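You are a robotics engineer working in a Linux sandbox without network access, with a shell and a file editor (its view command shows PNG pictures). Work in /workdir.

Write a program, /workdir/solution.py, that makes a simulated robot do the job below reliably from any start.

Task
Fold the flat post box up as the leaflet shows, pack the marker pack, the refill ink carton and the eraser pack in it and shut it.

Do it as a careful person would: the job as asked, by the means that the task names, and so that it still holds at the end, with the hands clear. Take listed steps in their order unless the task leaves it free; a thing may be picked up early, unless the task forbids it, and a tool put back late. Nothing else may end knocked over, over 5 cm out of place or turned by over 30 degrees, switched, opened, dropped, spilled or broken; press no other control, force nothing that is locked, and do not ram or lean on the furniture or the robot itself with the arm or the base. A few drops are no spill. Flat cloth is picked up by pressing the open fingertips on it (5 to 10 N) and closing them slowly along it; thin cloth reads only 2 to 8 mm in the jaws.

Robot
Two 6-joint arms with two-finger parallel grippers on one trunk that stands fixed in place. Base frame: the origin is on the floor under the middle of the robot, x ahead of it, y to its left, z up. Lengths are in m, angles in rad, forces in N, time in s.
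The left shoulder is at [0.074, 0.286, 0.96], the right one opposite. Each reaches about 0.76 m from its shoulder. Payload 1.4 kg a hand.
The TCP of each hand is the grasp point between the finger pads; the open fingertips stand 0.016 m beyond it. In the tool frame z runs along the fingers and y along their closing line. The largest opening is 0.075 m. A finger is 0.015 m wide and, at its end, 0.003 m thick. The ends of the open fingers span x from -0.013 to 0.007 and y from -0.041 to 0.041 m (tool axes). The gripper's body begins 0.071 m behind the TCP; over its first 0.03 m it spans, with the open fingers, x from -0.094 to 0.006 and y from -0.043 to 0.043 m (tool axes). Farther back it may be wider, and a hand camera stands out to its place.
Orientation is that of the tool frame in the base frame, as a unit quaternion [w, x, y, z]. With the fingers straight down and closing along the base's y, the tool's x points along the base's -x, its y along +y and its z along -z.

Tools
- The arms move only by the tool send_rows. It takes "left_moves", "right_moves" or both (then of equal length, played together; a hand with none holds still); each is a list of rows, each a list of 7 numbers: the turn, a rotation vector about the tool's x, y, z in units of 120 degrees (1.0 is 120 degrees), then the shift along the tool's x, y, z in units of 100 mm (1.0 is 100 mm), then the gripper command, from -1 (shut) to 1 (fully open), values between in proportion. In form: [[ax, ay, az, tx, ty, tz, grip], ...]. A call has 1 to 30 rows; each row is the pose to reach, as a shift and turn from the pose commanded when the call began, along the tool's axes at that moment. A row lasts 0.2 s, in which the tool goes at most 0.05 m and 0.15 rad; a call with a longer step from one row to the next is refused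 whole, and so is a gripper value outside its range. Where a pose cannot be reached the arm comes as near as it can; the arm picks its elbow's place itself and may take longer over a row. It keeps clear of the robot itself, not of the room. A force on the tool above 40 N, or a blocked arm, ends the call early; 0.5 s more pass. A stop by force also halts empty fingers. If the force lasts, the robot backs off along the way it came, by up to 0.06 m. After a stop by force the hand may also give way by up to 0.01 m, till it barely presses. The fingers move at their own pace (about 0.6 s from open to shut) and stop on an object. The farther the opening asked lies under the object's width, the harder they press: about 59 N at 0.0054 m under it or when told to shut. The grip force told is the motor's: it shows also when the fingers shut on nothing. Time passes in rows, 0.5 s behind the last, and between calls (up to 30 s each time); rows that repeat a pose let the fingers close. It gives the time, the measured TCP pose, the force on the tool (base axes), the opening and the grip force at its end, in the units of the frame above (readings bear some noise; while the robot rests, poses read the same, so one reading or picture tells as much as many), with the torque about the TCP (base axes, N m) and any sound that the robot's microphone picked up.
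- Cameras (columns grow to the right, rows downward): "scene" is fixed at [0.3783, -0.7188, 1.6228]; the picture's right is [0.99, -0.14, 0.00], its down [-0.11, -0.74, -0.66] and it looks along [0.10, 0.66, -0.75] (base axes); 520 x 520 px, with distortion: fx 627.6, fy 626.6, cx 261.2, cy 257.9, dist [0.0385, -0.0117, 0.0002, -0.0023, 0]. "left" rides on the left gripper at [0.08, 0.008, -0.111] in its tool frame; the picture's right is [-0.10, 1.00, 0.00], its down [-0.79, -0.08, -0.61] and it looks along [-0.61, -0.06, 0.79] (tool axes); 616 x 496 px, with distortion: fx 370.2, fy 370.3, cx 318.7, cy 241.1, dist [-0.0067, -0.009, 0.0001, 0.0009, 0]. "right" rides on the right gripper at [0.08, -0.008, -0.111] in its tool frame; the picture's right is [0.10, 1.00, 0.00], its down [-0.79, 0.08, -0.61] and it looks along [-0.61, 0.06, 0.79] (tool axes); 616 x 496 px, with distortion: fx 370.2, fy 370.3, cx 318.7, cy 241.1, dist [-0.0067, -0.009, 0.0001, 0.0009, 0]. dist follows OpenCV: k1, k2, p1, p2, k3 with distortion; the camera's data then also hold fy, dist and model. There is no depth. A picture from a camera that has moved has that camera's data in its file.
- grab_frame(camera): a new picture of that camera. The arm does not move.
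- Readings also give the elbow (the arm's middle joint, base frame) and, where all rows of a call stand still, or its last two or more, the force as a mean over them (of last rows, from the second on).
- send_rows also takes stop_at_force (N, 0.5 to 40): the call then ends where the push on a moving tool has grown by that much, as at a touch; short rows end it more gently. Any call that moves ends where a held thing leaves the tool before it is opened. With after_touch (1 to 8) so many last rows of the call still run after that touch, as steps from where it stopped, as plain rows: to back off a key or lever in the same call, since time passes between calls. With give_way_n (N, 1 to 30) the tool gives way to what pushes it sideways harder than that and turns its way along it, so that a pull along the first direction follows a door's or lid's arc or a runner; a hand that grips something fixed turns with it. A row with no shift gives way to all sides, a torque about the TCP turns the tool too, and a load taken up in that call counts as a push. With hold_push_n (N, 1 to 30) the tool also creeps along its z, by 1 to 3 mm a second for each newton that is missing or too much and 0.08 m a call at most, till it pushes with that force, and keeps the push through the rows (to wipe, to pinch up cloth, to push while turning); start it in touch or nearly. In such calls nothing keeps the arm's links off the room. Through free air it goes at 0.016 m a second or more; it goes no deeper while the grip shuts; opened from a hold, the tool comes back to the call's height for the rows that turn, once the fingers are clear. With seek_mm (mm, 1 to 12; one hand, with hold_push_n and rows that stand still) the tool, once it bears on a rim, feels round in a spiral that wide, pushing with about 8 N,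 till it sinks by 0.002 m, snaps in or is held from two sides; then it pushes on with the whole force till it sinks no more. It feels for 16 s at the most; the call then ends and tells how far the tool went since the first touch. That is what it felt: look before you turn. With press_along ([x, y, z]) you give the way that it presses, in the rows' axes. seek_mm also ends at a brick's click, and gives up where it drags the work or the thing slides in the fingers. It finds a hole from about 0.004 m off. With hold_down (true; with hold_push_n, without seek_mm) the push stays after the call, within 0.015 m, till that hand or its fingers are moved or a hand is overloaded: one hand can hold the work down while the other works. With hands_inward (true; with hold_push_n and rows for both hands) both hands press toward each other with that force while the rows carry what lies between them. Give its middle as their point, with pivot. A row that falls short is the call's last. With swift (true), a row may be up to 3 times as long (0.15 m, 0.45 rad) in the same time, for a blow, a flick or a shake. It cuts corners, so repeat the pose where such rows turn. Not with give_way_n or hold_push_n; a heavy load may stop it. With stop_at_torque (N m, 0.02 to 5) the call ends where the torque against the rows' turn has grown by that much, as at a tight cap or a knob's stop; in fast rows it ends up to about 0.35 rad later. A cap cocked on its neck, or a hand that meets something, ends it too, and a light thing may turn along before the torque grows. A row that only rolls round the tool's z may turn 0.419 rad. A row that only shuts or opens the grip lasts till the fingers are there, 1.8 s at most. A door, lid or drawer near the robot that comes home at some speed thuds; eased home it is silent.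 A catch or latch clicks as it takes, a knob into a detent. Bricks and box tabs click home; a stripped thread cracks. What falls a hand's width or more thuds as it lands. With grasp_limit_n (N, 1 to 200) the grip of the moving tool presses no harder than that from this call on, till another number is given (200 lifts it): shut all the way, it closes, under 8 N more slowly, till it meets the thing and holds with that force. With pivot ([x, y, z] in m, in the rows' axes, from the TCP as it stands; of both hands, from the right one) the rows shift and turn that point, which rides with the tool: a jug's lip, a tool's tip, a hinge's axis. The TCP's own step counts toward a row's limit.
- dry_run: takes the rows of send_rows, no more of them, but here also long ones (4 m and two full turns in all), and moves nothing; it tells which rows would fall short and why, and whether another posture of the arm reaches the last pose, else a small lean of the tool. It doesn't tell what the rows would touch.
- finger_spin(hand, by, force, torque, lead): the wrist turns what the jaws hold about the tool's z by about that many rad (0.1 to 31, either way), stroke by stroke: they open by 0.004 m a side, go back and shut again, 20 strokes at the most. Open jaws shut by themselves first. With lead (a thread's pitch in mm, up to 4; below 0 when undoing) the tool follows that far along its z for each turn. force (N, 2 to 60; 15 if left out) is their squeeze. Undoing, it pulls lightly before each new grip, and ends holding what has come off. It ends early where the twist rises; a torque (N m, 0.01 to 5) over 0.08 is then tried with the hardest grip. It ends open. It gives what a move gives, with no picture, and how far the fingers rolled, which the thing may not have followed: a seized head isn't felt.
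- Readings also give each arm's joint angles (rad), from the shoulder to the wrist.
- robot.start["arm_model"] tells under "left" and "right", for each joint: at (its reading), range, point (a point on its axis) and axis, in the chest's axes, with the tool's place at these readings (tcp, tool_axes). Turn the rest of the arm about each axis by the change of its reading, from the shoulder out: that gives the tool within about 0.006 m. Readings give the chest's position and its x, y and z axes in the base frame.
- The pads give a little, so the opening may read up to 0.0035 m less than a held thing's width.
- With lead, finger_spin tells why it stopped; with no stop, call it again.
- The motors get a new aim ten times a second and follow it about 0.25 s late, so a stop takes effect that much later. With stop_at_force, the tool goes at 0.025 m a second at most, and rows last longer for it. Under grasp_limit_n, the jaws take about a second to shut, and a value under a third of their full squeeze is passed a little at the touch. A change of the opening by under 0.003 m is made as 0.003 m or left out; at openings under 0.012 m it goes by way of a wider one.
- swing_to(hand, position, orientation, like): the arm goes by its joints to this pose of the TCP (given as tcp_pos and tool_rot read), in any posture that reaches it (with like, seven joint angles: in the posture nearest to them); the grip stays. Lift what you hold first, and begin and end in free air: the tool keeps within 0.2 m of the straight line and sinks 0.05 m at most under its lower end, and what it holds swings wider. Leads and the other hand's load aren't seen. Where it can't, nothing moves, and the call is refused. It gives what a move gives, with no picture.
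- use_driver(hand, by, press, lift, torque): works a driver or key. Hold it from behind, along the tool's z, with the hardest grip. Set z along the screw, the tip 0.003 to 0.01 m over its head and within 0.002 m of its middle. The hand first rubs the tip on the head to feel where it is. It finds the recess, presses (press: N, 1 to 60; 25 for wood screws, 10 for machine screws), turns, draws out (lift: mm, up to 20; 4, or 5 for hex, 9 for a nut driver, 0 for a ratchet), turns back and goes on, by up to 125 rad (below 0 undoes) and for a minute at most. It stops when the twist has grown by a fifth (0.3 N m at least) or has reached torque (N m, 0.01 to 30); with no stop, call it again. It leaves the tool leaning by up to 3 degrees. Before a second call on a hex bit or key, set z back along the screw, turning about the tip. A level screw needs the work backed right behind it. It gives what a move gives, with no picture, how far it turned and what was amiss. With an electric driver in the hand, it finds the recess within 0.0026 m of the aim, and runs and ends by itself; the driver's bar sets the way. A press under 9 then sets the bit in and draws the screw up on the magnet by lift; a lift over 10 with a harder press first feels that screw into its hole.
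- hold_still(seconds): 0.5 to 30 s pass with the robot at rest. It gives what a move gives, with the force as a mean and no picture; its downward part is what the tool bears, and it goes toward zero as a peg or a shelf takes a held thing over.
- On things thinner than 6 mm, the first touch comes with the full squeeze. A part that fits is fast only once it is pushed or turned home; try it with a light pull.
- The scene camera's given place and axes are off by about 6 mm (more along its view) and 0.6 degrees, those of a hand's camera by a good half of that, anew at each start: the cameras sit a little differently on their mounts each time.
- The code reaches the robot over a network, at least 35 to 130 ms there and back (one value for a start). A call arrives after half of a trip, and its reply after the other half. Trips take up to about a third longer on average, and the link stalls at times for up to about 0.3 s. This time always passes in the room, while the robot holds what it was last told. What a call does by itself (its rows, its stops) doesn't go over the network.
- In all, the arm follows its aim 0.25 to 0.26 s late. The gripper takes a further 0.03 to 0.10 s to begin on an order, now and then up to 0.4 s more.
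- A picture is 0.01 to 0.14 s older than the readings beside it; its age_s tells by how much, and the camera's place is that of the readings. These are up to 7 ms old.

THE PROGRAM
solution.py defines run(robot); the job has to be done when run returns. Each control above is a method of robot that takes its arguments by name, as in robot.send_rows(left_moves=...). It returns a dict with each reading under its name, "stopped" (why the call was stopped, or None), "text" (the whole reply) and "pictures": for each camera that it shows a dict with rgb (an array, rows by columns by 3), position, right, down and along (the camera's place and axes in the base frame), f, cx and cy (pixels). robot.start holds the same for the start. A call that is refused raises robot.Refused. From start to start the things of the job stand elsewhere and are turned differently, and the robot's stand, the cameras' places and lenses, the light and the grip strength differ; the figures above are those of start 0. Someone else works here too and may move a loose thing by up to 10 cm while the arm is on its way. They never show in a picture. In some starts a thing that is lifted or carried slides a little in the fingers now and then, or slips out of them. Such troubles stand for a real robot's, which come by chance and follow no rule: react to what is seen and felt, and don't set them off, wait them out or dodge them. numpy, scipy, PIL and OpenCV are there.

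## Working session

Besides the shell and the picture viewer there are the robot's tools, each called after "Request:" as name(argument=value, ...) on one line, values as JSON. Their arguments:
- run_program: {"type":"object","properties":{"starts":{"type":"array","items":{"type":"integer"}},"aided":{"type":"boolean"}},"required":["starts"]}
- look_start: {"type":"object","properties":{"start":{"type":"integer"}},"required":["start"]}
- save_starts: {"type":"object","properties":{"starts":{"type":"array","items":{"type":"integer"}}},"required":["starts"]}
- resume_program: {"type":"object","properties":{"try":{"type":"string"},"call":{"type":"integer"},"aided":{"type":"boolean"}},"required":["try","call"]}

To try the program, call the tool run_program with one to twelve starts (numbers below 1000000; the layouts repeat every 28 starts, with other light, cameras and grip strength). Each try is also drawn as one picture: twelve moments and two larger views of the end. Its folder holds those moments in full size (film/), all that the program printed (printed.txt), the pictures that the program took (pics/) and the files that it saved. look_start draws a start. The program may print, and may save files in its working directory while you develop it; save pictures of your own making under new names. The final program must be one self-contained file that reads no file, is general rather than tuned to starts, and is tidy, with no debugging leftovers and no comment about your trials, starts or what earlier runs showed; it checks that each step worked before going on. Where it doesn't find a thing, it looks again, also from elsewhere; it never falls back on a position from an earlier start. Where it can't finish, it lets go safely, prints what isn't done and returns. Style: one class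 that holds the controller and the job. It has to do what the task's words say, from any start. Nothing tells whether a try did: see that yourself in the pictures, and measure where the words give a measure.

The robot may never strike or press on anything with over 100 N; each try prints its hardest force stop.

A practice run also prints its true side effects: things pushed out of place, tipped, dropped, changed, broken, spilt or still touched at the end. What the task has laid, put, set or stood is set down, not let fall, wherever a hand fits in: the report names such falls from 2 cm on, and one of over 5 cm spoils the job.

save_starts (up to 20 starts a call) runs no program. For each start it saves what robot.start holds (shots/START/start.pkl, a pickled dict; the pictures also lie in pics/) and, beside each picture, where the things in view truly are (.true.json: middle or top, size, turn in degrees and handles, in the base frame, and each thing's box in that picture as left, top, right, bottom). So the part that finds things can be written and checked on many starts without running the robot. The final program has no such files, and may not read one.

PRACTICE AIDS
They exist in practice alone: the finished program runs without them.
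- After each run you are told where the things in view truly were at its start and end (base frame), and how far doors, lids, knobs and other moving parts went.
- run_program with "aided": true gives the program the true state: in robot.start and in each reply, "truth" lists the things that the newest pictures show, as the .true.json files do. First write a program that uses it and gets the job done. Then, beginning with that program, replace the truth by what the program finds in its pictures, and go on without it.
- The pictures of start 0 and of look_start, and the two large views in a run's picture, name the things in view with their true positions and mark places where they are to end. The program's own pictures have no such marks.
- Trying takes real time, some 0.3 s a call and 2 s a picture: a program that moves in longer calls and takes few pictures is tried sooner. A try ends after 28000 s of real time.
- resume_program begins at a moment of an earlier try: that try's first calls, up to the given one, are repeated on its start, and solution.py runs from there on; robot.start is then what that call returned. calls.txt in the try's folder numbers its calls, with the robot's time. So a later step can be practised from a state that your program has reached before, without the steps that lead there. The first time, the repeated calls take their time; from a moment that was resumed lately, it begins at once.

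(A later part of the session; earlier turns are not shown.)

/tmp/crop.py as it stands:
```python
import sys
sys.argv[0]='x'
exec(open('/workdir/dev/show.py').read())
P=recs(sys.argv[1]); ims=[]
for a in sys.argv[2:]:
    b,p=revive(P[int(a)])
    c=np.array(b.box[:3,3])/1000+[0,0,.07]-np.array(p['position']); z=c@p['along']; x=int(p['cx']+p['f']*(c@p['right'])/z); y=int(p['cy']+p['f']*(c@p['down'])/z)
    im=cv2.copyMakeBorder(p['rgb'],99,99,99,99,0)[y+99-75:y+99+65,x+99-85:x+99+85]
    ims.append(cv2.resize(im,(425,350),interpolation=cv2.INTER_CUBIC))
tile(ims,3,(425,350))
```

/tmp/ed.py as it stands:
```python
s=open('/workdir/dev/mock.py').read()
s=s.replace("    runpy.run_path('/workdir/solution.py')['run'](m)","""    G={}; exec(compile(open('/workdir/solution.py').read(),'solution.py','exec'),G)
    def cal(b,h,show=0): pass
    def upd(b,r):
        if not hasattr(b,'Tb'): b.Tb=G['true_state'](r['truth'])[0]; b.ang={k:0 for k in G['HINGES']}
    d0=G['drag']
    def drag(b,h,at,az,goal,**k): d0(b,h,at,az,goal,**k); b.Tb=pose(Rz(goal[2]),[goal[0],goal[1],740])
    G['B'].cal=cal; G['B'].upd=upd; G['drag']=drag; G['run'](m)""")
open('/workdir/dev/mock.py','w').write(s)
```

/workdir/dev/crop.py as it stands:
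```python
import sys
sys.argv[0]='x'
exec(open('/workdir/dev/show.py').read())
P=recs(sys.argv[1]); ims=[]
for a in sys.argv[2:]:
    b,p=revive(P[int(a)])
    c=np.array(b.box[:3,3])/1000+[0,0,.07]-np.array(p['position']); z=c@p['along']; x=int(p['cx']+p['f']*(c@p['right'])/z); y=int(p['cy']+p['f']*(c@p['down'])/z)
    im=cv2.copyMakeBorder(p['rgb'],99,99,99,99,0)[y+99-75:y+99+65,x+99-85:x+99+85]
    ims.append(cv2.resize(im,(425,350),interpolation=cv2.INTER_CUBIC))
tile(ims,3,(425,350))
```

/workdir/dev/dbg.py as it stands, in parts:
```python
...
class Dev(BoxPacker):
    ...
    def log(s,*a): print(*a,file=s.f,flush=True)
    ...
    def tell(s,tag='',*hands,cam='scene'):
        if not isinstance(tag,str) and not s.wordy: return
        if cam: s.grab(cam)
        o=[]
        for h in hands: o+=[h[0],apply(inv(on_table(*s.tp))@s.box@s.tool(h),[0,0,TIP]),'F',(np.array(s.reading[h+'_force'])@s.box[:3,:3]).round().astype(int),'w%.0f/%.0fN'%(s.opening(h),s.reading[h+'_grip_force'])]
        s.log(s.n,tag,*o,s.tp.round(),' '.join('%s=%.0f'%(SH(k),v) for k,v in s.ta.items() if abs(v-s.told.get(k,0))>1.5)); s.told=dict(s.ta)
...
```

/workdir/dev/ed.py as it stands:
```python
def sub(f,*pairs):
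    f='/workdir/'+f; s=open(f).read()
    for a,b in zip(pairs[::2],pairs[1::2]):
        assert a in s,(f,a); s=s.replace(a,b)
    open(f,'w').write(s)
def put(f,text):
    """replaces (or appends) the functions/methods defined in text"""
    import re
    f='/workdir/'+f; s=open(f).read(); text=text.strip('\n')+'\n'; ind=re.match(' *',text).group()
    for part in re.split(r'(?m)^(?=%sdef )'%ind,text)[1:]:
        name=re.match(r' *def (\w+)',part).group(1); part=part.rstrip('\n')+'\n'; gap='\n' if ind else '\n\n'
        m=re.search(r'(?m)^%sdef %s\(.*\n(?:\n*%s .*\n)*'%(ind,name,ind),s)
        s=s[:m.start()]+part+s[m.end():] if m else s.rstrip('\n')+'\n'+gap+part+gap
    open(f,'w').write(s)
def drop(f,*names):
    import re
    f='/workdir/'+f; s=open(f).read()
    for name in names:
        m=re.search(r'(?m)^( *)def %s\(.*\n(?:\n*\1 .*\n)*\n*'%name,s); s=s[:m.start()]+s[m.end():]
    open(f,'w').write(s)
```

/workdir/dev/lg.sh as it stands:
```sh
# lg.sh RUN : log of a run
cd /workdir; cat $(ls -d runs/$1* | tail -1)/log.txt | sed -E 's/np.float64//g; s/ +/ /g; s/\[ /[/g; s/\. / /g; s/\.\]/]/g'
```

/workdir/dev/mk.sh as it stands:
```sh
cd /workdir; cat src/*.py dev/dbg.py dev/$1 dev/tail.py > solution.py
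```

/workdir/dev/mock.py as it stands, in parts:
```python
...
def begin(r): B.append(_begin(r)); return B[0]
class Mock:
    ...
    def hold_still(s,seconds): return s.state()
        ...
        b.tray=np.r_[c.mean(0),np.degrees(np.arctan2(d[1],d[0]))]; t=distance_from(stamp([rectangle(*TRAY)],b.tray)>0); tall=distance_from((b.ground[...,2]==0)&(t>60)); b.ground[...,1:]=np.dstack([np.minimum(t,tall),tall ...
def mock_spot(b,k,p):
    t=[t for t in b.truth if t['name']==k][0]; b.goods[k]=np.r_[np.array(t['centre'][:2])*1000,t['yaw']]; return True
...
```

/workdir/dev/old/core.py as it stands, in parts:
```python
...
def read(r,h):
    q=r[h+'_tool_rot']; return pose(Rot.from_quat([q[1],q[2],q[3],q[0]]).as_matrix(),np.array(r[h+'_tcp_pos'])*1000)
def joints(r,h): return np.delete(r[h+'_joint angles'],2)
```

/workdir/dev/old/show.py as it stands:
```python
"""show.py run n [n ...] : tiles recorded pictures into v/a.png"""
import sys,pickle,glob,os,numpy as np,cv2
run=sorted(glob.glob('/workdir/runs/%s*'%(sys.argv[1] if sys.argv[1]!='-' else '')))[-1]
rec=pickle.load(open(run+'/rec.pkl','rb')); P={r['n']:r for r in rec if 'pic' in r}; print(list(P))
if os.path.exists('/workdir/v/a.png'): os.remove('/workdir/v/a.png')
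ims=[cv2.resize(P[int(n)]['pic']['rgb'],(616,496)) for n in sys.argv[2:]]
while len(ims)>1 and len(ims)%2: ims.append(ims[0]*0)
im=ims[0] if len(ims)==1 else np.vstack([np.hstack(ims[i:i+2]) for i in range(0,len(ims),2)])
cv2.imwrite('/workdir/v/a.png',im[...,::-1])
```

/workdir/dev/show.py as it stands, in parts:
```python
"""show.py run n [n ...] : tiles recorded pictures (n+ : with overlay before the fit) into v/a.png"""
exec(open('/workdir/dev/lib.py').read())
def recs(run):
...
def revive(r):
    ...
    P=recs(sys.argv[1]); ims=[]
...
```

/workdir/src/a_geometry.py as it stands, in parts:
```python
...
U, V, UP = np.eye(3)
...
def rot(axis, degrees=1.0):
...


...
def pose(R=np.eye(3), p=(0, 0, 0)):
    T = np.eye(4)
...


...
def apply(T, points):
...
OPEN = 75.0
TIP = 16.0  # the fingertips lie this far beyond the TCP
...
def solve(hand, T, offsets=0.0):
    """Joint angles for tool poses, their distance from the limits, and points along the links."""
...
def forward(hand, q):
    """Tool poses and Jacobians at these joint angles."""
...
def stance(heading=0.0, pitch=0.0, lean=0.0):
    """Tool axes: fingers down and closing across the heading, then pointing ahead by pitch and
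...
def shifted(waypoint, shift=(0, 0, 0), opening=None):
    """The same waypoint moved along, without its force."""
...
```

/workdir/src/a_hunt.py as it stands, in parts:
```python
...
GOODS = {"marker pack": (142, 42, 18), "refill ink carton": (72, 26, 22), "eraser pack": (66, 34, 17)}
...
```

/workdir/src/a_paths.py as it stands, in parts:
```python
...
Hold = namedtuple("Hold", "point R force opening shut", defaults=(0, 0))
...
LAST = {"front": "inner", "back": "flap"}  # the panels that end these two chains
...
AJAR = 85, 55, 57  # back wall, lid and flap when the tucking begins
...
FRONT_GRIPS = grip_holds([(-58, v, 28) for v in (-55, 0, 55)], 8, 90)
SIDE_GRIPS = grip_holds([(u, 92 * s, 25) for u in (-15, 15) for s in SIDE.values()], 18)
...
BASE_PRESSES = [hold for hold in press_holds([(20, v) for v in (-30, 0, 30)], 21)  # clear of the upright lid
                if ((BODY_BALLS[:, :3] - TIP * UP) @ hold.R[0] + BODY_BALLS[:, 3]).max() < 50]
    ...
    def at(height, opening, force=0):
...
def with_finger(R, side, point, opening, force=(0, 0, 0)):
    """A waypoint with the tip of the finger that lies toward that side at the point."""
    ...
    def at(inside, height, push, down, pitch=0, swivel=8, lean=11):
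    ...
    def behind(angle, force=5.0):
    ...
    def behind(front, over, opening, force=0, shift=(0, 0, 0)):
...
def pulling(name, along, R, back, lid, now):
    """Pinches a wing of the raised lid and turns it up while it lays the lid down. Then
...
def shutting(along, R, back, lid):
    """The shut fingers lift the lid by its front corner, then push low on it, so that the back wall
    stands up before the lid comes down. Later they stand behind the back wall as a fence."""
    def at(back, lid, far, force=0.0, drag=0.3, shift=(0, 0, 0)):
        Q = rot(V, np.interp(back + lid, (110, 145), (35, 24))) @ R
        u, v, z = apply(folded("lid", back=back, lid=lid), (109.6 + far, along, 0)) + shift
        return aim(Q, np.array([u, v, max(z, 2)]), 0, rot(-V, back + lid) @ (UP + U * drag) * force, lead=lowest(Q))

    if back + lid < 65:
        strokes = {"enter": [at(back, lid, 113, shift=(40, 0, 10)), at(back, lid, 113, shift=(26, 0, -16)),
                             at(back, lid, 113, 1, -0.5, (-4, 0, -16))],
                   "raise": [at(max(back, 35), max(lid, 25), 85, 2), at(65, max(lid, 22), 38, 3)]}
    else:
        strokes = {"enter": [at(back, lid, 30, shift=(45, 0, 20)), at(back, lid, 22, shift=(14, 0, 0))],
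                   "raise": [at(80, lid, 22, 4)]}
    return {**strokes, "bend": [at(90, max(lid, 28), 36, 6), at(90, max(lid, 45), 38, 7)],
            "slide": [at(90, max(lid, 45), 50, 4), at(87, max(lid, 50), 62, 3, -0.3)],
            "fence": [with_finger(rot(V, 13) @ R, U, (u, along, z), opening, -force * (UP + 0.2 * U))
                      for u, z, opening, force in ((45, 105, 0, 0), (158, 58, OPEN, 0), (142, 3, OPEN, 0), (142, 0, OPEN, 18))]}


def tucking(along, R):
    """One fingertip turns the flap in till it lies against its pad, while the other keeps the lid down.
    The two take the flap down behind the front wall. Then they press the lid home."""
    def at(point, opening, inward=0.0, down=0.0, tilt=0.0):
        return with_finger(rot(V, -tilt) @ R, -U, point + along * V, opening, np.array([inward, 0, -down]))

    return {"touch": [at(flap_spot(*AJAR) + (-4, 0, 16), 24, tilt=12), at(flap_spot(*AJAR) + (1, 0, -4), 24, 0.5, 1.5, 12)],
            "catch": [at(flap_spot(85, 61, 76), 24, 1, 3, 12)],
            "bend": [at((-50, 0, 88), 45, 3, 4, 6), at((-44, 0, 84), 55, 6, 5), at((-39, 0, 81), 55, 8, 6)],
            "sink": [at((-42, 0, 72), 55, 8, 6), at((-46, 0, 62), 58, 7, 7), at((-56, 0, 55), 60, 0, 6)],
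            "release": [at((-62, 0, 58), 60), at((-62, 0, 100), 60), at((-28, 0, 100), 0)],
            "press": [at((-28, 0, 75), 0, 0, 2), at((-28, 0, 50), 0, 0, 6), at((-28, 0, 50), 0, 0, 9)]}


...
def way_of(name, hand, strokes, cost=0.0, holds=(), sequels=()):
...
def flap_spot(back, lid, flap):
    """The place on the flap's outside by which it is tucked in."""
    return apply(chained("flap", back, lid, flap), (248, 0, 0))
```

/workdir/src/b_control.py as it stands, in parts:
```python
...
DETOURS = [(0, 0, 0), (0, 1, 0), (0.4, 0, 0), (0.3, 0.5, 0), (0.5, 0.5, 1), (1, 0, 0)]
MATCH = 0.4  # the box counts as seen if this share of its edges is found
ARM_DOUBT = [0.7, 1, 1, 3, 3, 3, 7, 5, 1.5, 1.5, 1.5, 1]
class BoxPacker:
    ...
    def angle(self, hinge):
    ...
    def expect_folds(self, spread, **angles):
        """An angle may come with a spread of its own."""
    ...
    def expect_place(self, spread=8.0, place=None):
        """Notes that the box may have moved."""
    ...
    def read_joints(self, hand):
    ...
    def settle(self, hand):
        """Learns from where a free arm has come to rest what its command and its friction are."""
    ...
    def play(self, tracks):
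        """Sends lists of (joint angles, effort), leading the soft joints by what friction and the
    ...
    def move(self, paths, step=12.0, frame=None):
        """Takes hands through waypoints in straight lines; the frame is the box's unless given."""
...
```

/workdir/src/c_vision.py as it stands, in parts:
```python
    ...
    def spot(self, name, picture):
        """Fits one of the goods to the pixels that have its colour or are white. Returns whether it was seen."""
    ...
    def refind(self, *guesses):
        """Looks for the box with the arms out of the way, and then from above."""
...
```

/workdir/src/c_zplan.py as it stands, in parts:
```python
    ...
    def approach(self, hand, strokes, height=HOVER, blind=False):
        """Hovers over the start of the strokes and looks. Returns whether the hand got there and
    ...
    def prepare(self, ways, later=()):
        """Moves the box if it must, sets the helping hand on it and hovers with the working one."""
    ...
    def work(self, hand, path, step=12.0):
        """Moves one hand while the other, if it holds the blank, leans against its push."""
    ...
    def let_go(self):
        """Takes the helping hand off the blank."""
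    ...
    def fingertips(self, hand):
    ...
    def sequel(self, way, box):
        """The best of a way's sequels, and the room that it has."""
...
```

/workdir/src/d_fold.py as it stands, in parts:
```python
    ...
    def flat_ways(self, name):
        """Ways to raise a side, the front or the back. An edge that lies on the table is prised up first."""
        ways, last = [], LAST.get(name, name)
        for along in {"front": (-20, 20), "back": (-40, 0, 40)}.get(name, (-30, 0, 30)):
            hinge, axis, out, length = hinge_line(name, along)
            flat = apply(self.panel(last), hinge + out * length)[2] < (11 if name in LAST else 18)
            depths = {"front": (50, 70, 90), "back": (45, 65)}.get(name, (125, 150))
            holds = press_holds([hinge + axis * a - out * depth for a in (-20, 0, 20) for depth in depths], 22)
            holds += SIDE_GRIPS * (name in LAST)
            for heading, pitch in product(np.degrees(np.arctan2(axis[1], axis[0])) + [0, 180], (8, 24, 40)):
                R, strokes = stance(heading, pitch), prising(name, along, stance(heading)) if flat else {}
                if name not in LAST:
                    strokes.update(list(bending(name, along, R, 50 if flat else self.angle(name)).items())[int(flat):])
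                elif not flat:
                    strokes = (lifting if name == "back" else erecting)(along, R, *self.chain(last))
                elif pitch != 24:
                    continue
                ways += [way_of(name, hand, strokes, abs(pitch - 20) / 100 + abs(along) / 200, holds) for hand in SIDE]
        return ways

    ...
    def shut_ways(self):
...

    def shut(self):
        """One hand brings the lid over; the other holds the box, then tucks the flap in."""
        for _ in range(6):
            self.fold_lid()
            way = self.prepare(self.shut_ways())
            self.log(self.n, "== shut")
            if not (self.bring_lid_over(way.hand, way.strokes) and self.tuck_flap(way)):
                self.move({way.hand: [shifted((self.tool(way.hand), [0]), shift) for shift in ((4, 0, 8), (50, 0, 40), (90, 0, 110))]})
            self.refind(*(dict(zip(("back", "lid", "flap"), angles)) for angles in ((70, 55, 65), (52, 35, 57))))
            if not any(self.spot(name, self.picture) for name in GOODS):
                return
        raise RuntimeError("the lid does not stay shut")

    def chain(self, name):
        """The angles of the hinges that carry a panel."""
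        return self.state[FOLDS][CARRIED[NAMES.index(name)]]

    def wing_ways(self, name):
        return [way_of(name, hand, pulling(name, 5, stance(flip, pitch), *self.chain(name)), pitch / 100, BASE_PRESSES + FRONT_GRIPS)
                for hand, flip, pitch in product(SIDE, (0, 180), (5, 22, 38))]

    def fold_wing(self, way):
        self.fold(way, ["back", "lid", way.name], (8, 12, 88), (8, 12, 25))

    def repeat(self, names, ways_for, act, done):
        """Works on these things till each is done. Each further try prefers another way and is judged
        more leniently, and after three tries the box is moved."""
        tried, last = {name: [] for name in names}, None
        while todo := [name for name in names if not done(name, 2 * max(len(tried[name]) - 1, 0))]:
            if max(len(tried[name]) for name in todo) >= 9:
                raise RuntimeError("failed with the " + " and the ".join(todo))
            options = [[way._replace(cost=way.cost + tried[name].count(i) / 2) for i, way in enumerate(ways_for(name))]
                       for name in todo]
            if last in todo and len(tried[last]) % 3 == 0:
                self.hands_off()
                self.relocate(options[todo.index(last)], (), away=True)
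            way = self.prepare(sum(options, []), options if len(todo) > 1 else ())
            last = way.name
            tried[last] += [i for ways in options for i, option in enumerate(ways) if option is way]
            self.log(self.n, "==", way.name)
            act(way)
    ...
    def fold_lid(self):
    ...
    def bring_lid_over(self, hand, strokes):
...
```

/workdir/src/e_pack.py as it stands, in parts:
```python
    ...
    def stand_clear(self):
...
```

```bash
cd /workdir && cat > /tmp/e.py <<'E'
exec(open('/workdir/dev/ed.py').read())
sub('src/a_paths.py','at((-44, 0, 84), 55, 6, 5), at((-39, 0, 81), 55, 8, 6)],','at((-42, 0, 84), 55, 5, 5), at((-35, 0, 80), 55, 7, 5),',
'''            "sink": [at((-42, 0, 72), 55, 8, 6), at((-46, 0, 62), 58, 7, 7), at((-56, 0, 55), 60, 0, 6)],
            "release": [at((-62, 0, 58), 60), at((-62, 0, 100), 60),''',
'''                     at((-38, 0, 70), 63, 7, 6), at((-44, 0, 60), 68, 6, 8)],
            "release": [at((-56, 0, 55), 68, 0, 5), at((-62, 0, 58), 68), at((-62, 0, 100), 68),''','(248, 0, 0)','(251, 0, 0)')
put('src/b_control.py','''
    def insist(self, hand, times=1, most=75.0, axes=1):
        """Leads an arm that pushes and is held back by as much more as it lacks on these axes, up to a limit."""
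        q = self.joints[hand]
        J = forward(hand, q)[1]
        for _ in range(times):
            lack = axes * (J @ (q - self.read_joints(hand)))
            if np.linalg.norm(lack[:3]) < 3:
                break
            extra = self.extra[hand] + np.linalg.solve(J, lack)
            self.extra[hand] = extra * min(1, most / np.linalg.norm(J[:3] @ extra))
            if not self.play({hand: [(q, self.effort[hand])]}):
                return False
        return True
''')
put('src/d_fold.py','''
    def shut(self):
        """One hand brings the lid over; the other holds the box, then tucks the flap in."""
        for _ in range(6):
            self.fold_lid()
            way = self.prepare(self.shut_ways())
            self.log(self.n, "== shut")
            tuck = self.bring_lid_over(way.hand, way.strokes) and self.catch_flap(way)
            self.move({way.hand: way.strokes["leave"]}, 9)
            home = bool(tuck) and self.tuck_flap(way, tuck)
            outcomes = (88, 96, 84), (70, 55, 65), (52, 35, 57)
            self.refind(*(dict(zip(("back", "lid", "flap"), angles)) for angles in outcomes[not home:]))
            if home and not any(self.spot(name, self.picture) for name in GOODS):
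                return
        raise RuntimeError("the lid does not stay shut")

    def catch_flap(self, way):
        """The hand that held the box takes the lid over by its flap. Returns the way in which it does."""
        self.tell("slid", way.hand, self.helper)
        self.let_go()
        u, _, z = self.fingertips(way.hand)
        self.expect_place(3)
        self.expect_folds(3, back=85, lid=95 - np.degrees(np.arctan2(z - 53, 66 - u)), flap=(self.angle("flap"), 6))
        tuck = self.sequel(way, self.box)[0]
        if not self.approach(tuck.hand, tuck.strokes, 25, blind=True):
            return None
        self.move({tuck.hand: tuck.strokes["touch"]}, 6, self.box @ pose(p=flap_spot(*self.chain("flap")) - flap_spot(*AJAR)))
        self.tell("touch", tuck.hand)
        self.move({tuck.hand: tuck.strokes["catch"]}, 4)
        self.tell("catch", tuck.hand)
        return tuck

    def tuck_flap(self, way, tuck):
        """Returns whether the fingers end up on a lid that is down."""
        hand, strokes, T = tuck.hand, tuck.strokes, way.strokes["fence"][-1][0]
        self.move({way.hand: way.strokes["fence"]}, 9)
        self.helper, self.hold = way.hand, Hold(tuple(apply(T, TIP * UP)), T[:3, :3], 18, OPEN, OPEN)
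        self.tell("fence", way.hand, hand)
        for point in strokes["bend"]:
            self.work(hand, [point], 5)
            self.insist(hand, 2, 25, VERTICAL)
            self.tell("tuck", hand)
        self.extra[hand] *= 0
        self.work(hand, strokes["release"], 8)
        self.tell("off", hand)
        self.work(hand, strokes["press"], 5)
        self.insist(hand, 2, 20, VERTICAL)
        self.tell("home", hand)
        home = 38 < self.fingertips(hand)[2] < 62
        self.reading = self.robot.hold_still(seconds=20 if home else 0.5)
        self.work(hand, [shifted(strokes["press"][-1], height * UP) for height in (2, 8, 90)])
        self.settle(hand)
        return home
''')
sub('src/b_control.py','MATCH = 0.4','VERTICAL = np.array([0, 0, 1, 0, 0, 0])\nMATCH = 0.4')
drop('src/d_fold.py','turn')
E
python /tmp/e.py; grep -n "self.turn(" src/*.py; cat > dev/z.py <<'E'
def run(robot):
    b=begin(robot); b.quiet=False
    b.shut(); b.log('SHUT'); b.stand_clear(); b.tell('gone')
E
sed -i "s/^def mock_spot(b,k,p):/def mock_spot(b,k,p):\n    if b.angle('lid')>80: return False/" dev/mock.py
sh dev/mk.sh z.py; for a in "080_start4 637" "080_start7 685" "080_start8 722"; do timeout 300 python dev/mock.py $a 2>&1 | tail -8; done
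```

```text
resumed 080_start4 637
way lid left [-0.6 -0.  -0.8]
639 == shut
CRASH KeyError('leave') [('run', 1947), ('run', 1943), ('shut', 1609)]
 mock ok 650 calls 19.8 s
resumed 080_start7 685
carry to [414. 160. 107.] left 3 10 
way lid left [-0.6 -0.  -0.8] [-55.5  40. ] [ 0.6 -0.3 -0.7]
698 == shut
call 708 arms gap 15
CRASH KeyError('leave') [('run', 1947), ('run', 1943), ('shut', 1609)]
 mock ok 709 calls 53.2 s
resumed 080_start8 722
way lid left [-0.6 -0.  -0.8]
724 == shut
CRASH KeyError('leave') [('run', 1947), ('run', 1943), ('shut', 1609)]
 mock ok 735 calls 20.8 s
```

```bash
cd /workdir && cat > /tmp/e.py <<'E'
exec(open('/workdir/dev/ed.py').read())
sub('src/a_paths.py','''            "fence": [with_finger(rot(V, 13) @ R, U, (u, along, z), opening, -force * (UP + 0.2 * U))
                      for u, z, opening, force in ((45, 105, 0, 0), (158, 58, OPEN, 0), (142, 3, OPEN, 0), (142, 0, OPEN, 18))]}''',
'''            "leave": [behind(45, 105, 0), behind(158, 58)], "fence": [behind(142, 3), behind(142, 0, force=18)]}''',
'''    if back + lid < 65:
''','''    def behind(u, z, opening=OPEN, force=0):
        return with_finger(rot(V, 13) @ R, U, (u, along, z), opening, -force * (UP + 0.2 * U))

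    if back + lid < 65:
''')
sub('src/d_fold.py','''            holds += SIDE_GRIPS * (name in LAST)''','''            holds = holds * (not self.packed) + SIDE_GRIPS * (name in LAST)''',
'''        return [way_of(name, hand, pulling(name, 5, stance(flip, pitch), *self.chain(name)), pitch / 100, BASE_PRESSES + FRONT_GRIPS)''',
'''        holds = BASE_PRESSES * (not self.packed) + FRONT_GRIPS
        return [way_of(name, hand, pulling(name, 5, stance(flip, pitch), *self.chain(name)), pitch / 100, holds)''')
E
python /tmp/e.py; sh dev/mk.sh z.py; for a in "080_start4 637" "080_start7 685" "080_start8 722"; do timeout 300 python dev/mock.py $a 2>&1 | tail -8; done
```

```text
resumed 080_start4 637
way lid left [-0.6 -0.  -0.8]
639 == shut
call 655 arms gap 11
call 656 arms gap 8
661 REFIND
SHUT
 mock ok 666 calls 52.8 s
698 == shut
call 708 arms gap 15
call 714 arms gap 14
call 715 arms gap 3
call 716 arms gap 7
720 REFIND
SHUT
 mock ok 725 calls 86.0 s
resumed 080_start8 722
way lid left [-0.6 -0.  -0.8]
724 == shut
call 741 arms gap 15
746 REFIND
SHUT
 mock ok 751 calls 53.4 s
```

Request:
resume_program(try="080_start7", call=685, aided=true)

```text
start 7: the program ran to its end; ended at 1620 s after 66 calls; force stops 0; side effects: none; picture: runs/083_start7/film.png
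truly, at the start (base frame, m): flat post box middle [0.388, 0.288, 0.741], turned -58.0 degrees; marker pack middle [0.516, -0.147, 0.758], turned -157.0 degrees; flat post box inside top [0.389, 0.289, 0.743], turned -58.0 degrees; refill ink carton middle [0.504, -0.06, 0.76], turned -164.0 degrees; eraser pack middle [0.448, 0.004, 0.757], turned -152.0 degrees; flat post box front wall middle [0.315, 0.243, 0.741], turned to -0.0 degrees (shut 90.0, open 0.0); flat post box wall top middle [0.292, 0.228, 0.741], turned to -0.0 degrees (shut 90.0, open 0.0); flat post box inner wall middle [0.269, 0.214, 0.741], turned to -0.0 degrees (shut 90.0, open 0.0); flat post box right front ear middle [0.375, 0.144, 0.741], turned to -0.0 degrees (shut 90.0, open 0.0); flat post box left front ear middle [0.252, 0.34, 0.741], turned to -0.0 degrees (shut 90.0, open 0.0); flat post box right side middle [0.449, 0.19, 0.741], turned to 0.0 degrees (shut 90.0, open 0.0); flat post box left side middle [0.327, 0.386, 0.741], turned to 0.0 degrees (shut 90.0, open 0.0); flat post box back wall middle [0.461, 0.333, 0.741], turned to -0.0 degrees (shut 90.0, open 0.0); flat post box right back ear middle [0.521, 0.235, 0.741], turned to 0.0 degrees (shut 90.0, open 0.0); flat post box left back ear middle [0.399, 0.431, 0.741], turned to 0.0 degrees (shut 90.0, open 0.0); flat post box lid middle [0.529, 0.376, 0.741], turned to -0.0 degrees (shut 90.0, open 0.0)
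truly, at the end (base frame, m): flat post box middle [0.418, 0.139, 0.741], turned 18.0 degrees; marker pack middle [0.413, 0.166, 0.752], turned -159.0 degrees; flat post box inside top [0.417, 0.141, 0.743], turned 18.0 degrees; refill ink carton middle [0.389, 0.111, 0.754], turned -162.0 degrees; eraser pack middle [0.466, 0.132, 0.751], turned -163.0 degrees; flat post box lid middle [0.394, 0.213, 0.834], turned to 52.0 degrees (shut 90.0, open 0.0); flat post box lid flap middle [0.403, 0.187, 0.903], turned to 29.9 degrees (shut 90.0, open 0.0); flat post box left lid wing middle [0.319, 0.17, 0.833], turned to 95.7 degrees (shut 90.0, open 0.0); flat post box back wall middle [0.395, 0.212, 0.761], turned to 52.0 degrees (shut 90.0, open 0.0); flat post box right lid wing middle [0.482, 0.222, 0.833], turned to 92.7 degrees (shut 90.0, open 0.0); flat post box left back ear middle [0.338, 0.177, 0.766], turned to 86.5 degrees (shut 90.0, open 0.0); flat post box right back ear middle [0.462, 0.216, 0.766], turned to 86.2 degrees (shut 90.0, open 0.0)
truly, parts that move: flat post box front wall turns from 90 (shut) to 0 (open) degrees: -0 at the start, -0 to 92.6 on the way, 89.5 at the end; flat post box wall top turns from 90 (shut) to 0 (open) degrees: -0 at the start, -0.3 to 97.3 on the way, 78.8 at the end; flat post box inner wall turns from 90 (shut) to 0 (open) degrees: -0 at the start, -0.1 to 109.1 on the way, 100.2 at the end; flat post box right front ear turns from 90 (shut) to 0 (open) degrees: -0 at the start, -14.8 to 161.8 on the way, 89.6 at the end; flat post box left front ear turns from 90 (shut) to 0 (open) degrees: -0 at the start, -17.2 to 152.1 on the way, 89.6 at the end; flat post box right side turns from 90 (shut) to 0 (open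) degrees: 0 at the start, 0 to 141.7 on the way, 88.8 at the end; flat post box left side turns from 90 (shut) to 0 (open) degrees: 0 at the start, 0 to 142.5 on the way, 89.2 at the end; flat post box back wall turns from 90 (shut) to 0 (open) degrees: -0 at the start, -2 to 90.9 on the way, 52 at the end
```

```bash
cd /workdir && sh dev/lg.sh 083
```

```text
resumed 080_start7 685
carry to [414 160 107] left 3 10 
690 look l 0.71 [1 6 -0] top=85(78) inner=96(101)
694 look l 0.66 [1 7 0] top=85(78) inner=96(101)
way lid left [-0.6 -0 -0.8] [-55.5 40 ] [0.6 -0.3 -0.7]
697 look r 0.68 [2 8 -0] top=85(78) inner=96(101)
701 look l 0.59 [7 5 -0] top=85(78) inner=96(101)
702 == shut
711 half l [39.2 -5.3 77.9] F [4 5 3] w0/44N r [-47.9 32.7 51.8] F [-4 2 16] w8/0N [410 155 107] back=90 rbe=90 lbe=90 lid=46
713 slid l [30.8 -3.8 86.3] F [2 1 -1] w0/45N r [-48.6 32.3 52 ] F [-2 0 15] w8/0N [410 155 107] 
716 look r 0.42 [9 7 1] top=85(79) lid=52(45) flap=54(58) rbe=84(90)
719 touch r [-35.1 -0.4 124.3] F [-1 0 5] w24/0N [411 152 107] back=87 lid=51
721 catch r [-50.5 -0.1 95.6] F [1 -3 4] w24/0N [408 167 107] back=84 lid=70 flap=63
724 fence l [96.9 -4.9 32.8] F [10 0 27] w75/0N r [-27.6 2.1 93.8] F [-1 0 4] w24/0N [416 142 108] back=91 rbe=97 lbe=98 lid=82 flap=50
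728 tuck r [-2.9 15.3 91 ] F [-1 0 -1] w45/0N [416 142 108] 
731 tuck r [22.3 20.9 88.7] F [-4 4 0] w55/0N [416 142 108] 
733 tuck r [38.1 25 86.1] F [3 -4 1] w55/0N [416 142 108] 
735 tuck r [40.3 24.6 72.6] F [1 0 2] w63/0N [416 141 108] 
737 tuck r [36.3 25.1 61.7] F [3 -1 6] w69/0N [417 141 108] lid=85 flap=33
739 off r [-9.7 0.7 104.5] F [0 1 -2] w0/42N [417 141 108] flap=36
741 home r [-14.6 9.4 53.8] F [-4 7 15] w0/42N [417 141 108] lbe=96 lid=87 flap=13
743 REFIND
747 look s 0.78 [5 8 0] back=58(52) lid=46(52) flap=35(30)
749 look l 0.72 [4 8 -0] top=85(79) back=53(52) lid=47(52) flap=57?(30)
749 spot marker l FAILED in [27 -3 12] 3 0
749 spot refill l FAILED in [-18 36 14] 0 0
749 spot eraser l FAILED in [-22 -43 11] -1 0
SHUT
751 gone [418 139 108] back=52 rbe=86 lbe=86 lid=52 flap=30
```

```bash
cd /workdir && python dev/crop.py 083 719 721 724 731 741 747; cp v/a.png v/b.png; python dev/show.py 083 716f 749f
```

```text
(no output)
```

View /workdir/v/b.png

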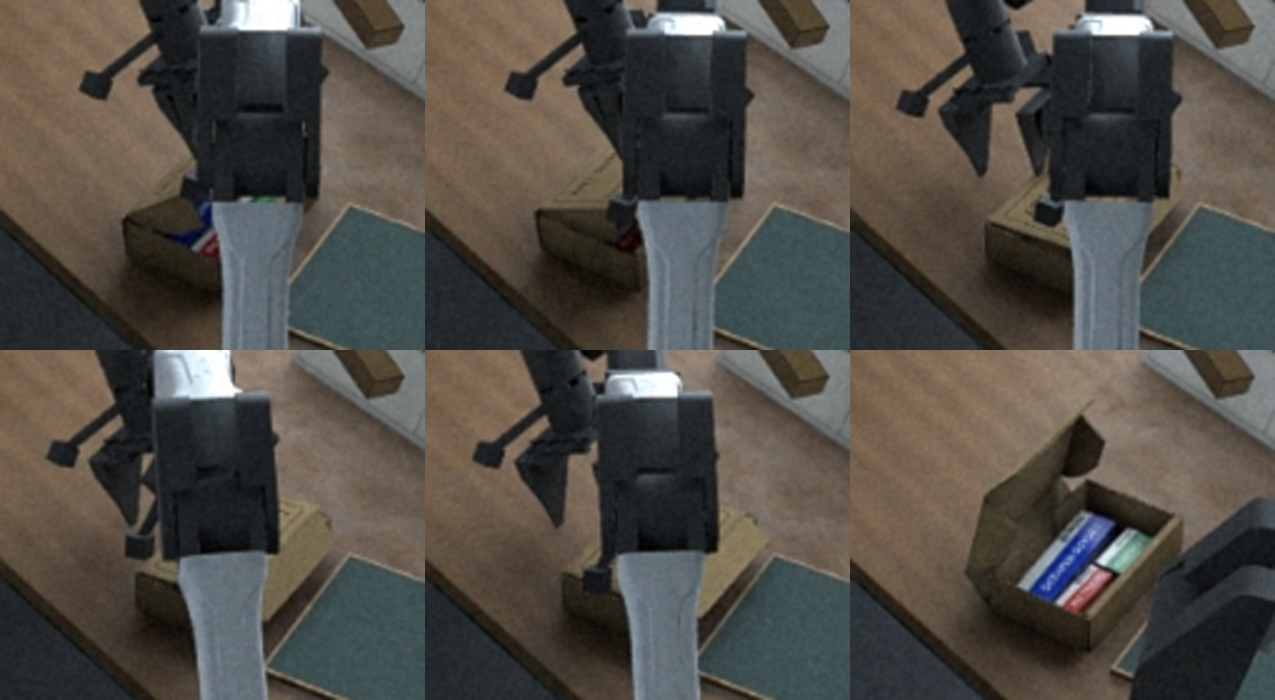

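View /workdir/v/a.png

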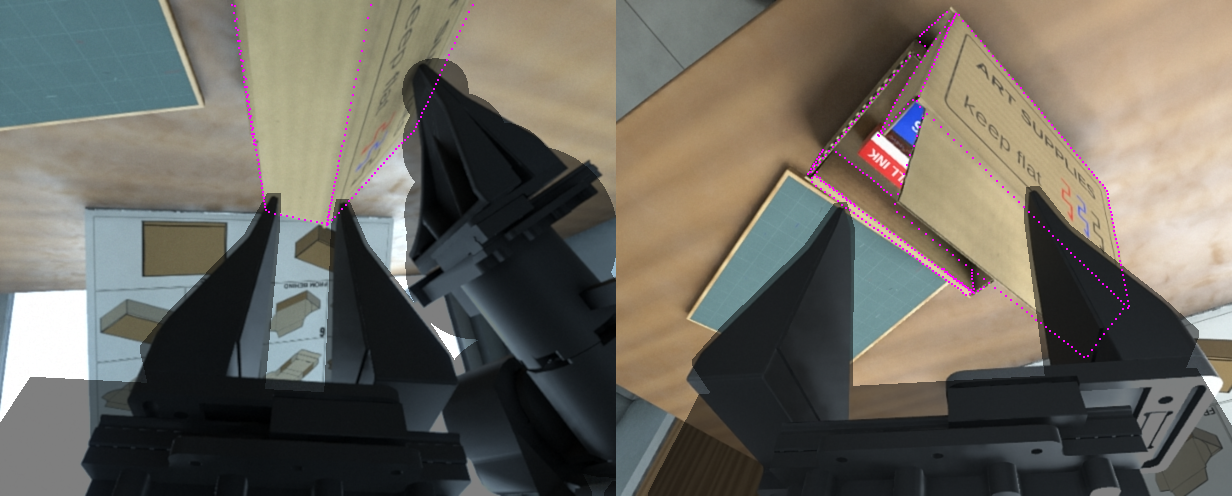

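```bash
cd /workdir && cat > /tmp/e.py <<'E'
exec(open('/workdir/dev/ed.py').read())
sub('src/a_paths.py','''"leave": [behind(45, 105, 0), behind(158, 58)], "fence": [behind(142, 3), behind(142, 0, force=18)]}''',
'''"leave": [behind(45, 105, 0), behind(168, 52)],
            "fence": [behind(168, 12), behind(141, 7), behind(141, 0), behind(141, 0, force=18)]}''',
'at(flap_spot(85, 61, 76), 24, 1, 3, 12)','at(flap_spot(85, 61, 63), 24, 0, 3, 12)','at((-50, 0, 88), 45, 3, 4, 6)','at((-52, 0, 88), 45, 3, 4, 6)')
sub('src/d_fold.py','''            if home and not any(''','''            if home and self.chain("lid").sum() > 165 and not any(''')
E
python /tmp/e.py; sh dev/mk.sh z.py; for a in "080_start7 685"; do timeout 300 python dev/mock.py $a 2>&1 | tail -12; done
```

```text
resumed 080_start7 685
carry to [414. 160. 107.] left 3 10 
way lid left [-0.6 -0.  -0.8] [-55.5  40. ] [ 0.6 -0.3 -0.7]
698 == shut
call 714 arms gap 14
call 715 arms gap 5
call 716 arms gap 8
720 REFIND
SHUT
 mock ok 725 calls 86.4 s
```

Request:
resume_program(try="080_start7", call=685, aided=true)

```text
start 7: the program ran to its end; ended at 2565 s after 404 calls; force stops 0; side effects: none; picture: runs/084_start7/film.png
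truly, at the start (base frame, m): flat post box middle [0.388, 0.288, 0.741], turned -58.0 degrees; marker pack middle [0.516, -0.147, 0.758], turned -157.0 degrees; flat post box inside top [0.389, 0.289, 0.743], turned -58.0 degrees; refill ink carton middle [0.504, -0.06, 0.76], turned -164.0 degrees; eraser pack middle [0.448, 0.004, 0.757], turned -152.0 degrees; flat post box front wall middle [0.315, 0.243, 0.741], turned to -0.0 degrees (shut 90.0, open 0.0); flat post box wall top middle [0.292, 0.228, 0.741], turned to -0.0 degrees (shut 90.0, open 0.0); flat post box inner wall middle [0.269, 0.214, 0.741], turned to -0.0 degrees (shut 90.0, open 0.0); flat post box right front ear middle [0.375, 0.144, 0.741], turned to -0.0 degrees (shut 90.0, open 0.0); flat post box left front ear middle [0.252, 0.34, 0.741], turned to -0.0 degrees (shut 90.0, open 0.0); flat post box right side middle [0.449, 0.19, 0.741], turned to 0.0 degrees (shut 90.0, open 0.0); flat post box left side middle [0.327, 0.386, 0.741], turned to 0.0 degrees (shut 90.0, open 0.0); flat post box back wall middle [0.461, 0.333, 0.741], turned to -0.0 degrees (shut 90.0, open 0.0); flat post box right back ear middle [0.521, 0.235, 0.741], turned to 0.0 degrees (shut 90.0, open 0.0); flat post box left back ear middle [0.399, 0.431, 0.741], turned to 0.0 degrees (shut 90.0, open 0.0); flat post box lid middle [0.529, 0.376, 0.741], turned to -0.0 degrees (shut 90.0, open 0.0)
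truly, at the end (base frame, m): flat post box middle [0.43, 0.254, 0.741], turned 149.0 degrees; marker pack middle [0.42, 0.244, 0.752], turned -27.0 degrees; flat post box inside top [0.429, 0.252, 0.743], turned 149.0 degrees; refill ink carton middle [0.475, 0.268, 0.754], turned -30.0 degrees; eraser pack middle [0.4, 0.297, 0.751], turned -27.0 degrees; flat post box lid flap middle [0.356, 0.13, 0.885], turned to -4.7 degrees (shut 90.0, open 0.0); flat post box lid middle [0.367, 0.149, 0.813], turned to 53.9 degrees (shut 90.0, open 0.0); flat post box right lid wing middle [0.3, 0.208, 0.82], turned to 88.6 degrees (shut 90.0, open 0.0); flat post box left lid wing middle [0.452, 0.117, 0.82], turned to 84.4 degrees (shut 90.0, open 0.0); flat post box back wall middle [0.387, 0.181, 0.75], turned to 20.4 degrees (shut 90.0, open 0.0); flat post box right back ear middle [0.343, 0.235, 0.766], turned to 84.1 degrees (shut 90.0, open 0.0); flat post box left back ear middle [0.455, 0.169, 0.766], turned to 86.1 degrees (shut 90.0, open 0.0); goods work board middle [0.486, -0.067, 0.744], turned -159.0 degrees; flat post box right side middle [0.351, 0.301, 0.766], turned to 89.0 degrees (shut 90.0, open 0.0); flat post box left side middle [0.508, 0.207, 0.766], turned to 89.7 degrees (shut 90.0, open 0.0); flat post box right front ear middle [0.406, 0.336, 0.766], turned to 89.6 degrees (shut 90.0, open 0.0)
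truly, parts that move: flat post box front wall turns from 90 (shut) to 0 (open) degrees: -0 at the start, -0 to 90.6 on the way, 89.5 at the end; flat post box wall top turns from 90 (shut) to 0 (open) degrees: -0 at the start, -0 to 79.7 on the way, 79.7 at the end; flat post box inner wall turns from 90 (shut) to 0 (open) degrees: -0 at the start, -0 to 101.4 on the way, 99.3 at the end; flat post box right front ear turns from 90 (shut) to 0 (open) degrees: -0 at the start, -0 to 90.1 on the way, 89.6 at the end; flat post box left front ear turns from 90 (shut) to 0 (open) degrees: -0 at the start, -0 to 90.1 on the way, 89.6 at the end; flat post box right side turns from 90 (shut) to 0 (open) degrees: 0 at the start, 0 to 89.9 on the way, 89 at the end; flat post box left side turns from 90 (shut) to 0 (open) degrees: 0 at the start, 0 to 89.9 on the way, 89.7 at the end; flat post box back wall turns from 90 (shut) to 0 (open) degrees: -0 at the start, -0.1 to 90.5 on the way, 20.4 at the end
```

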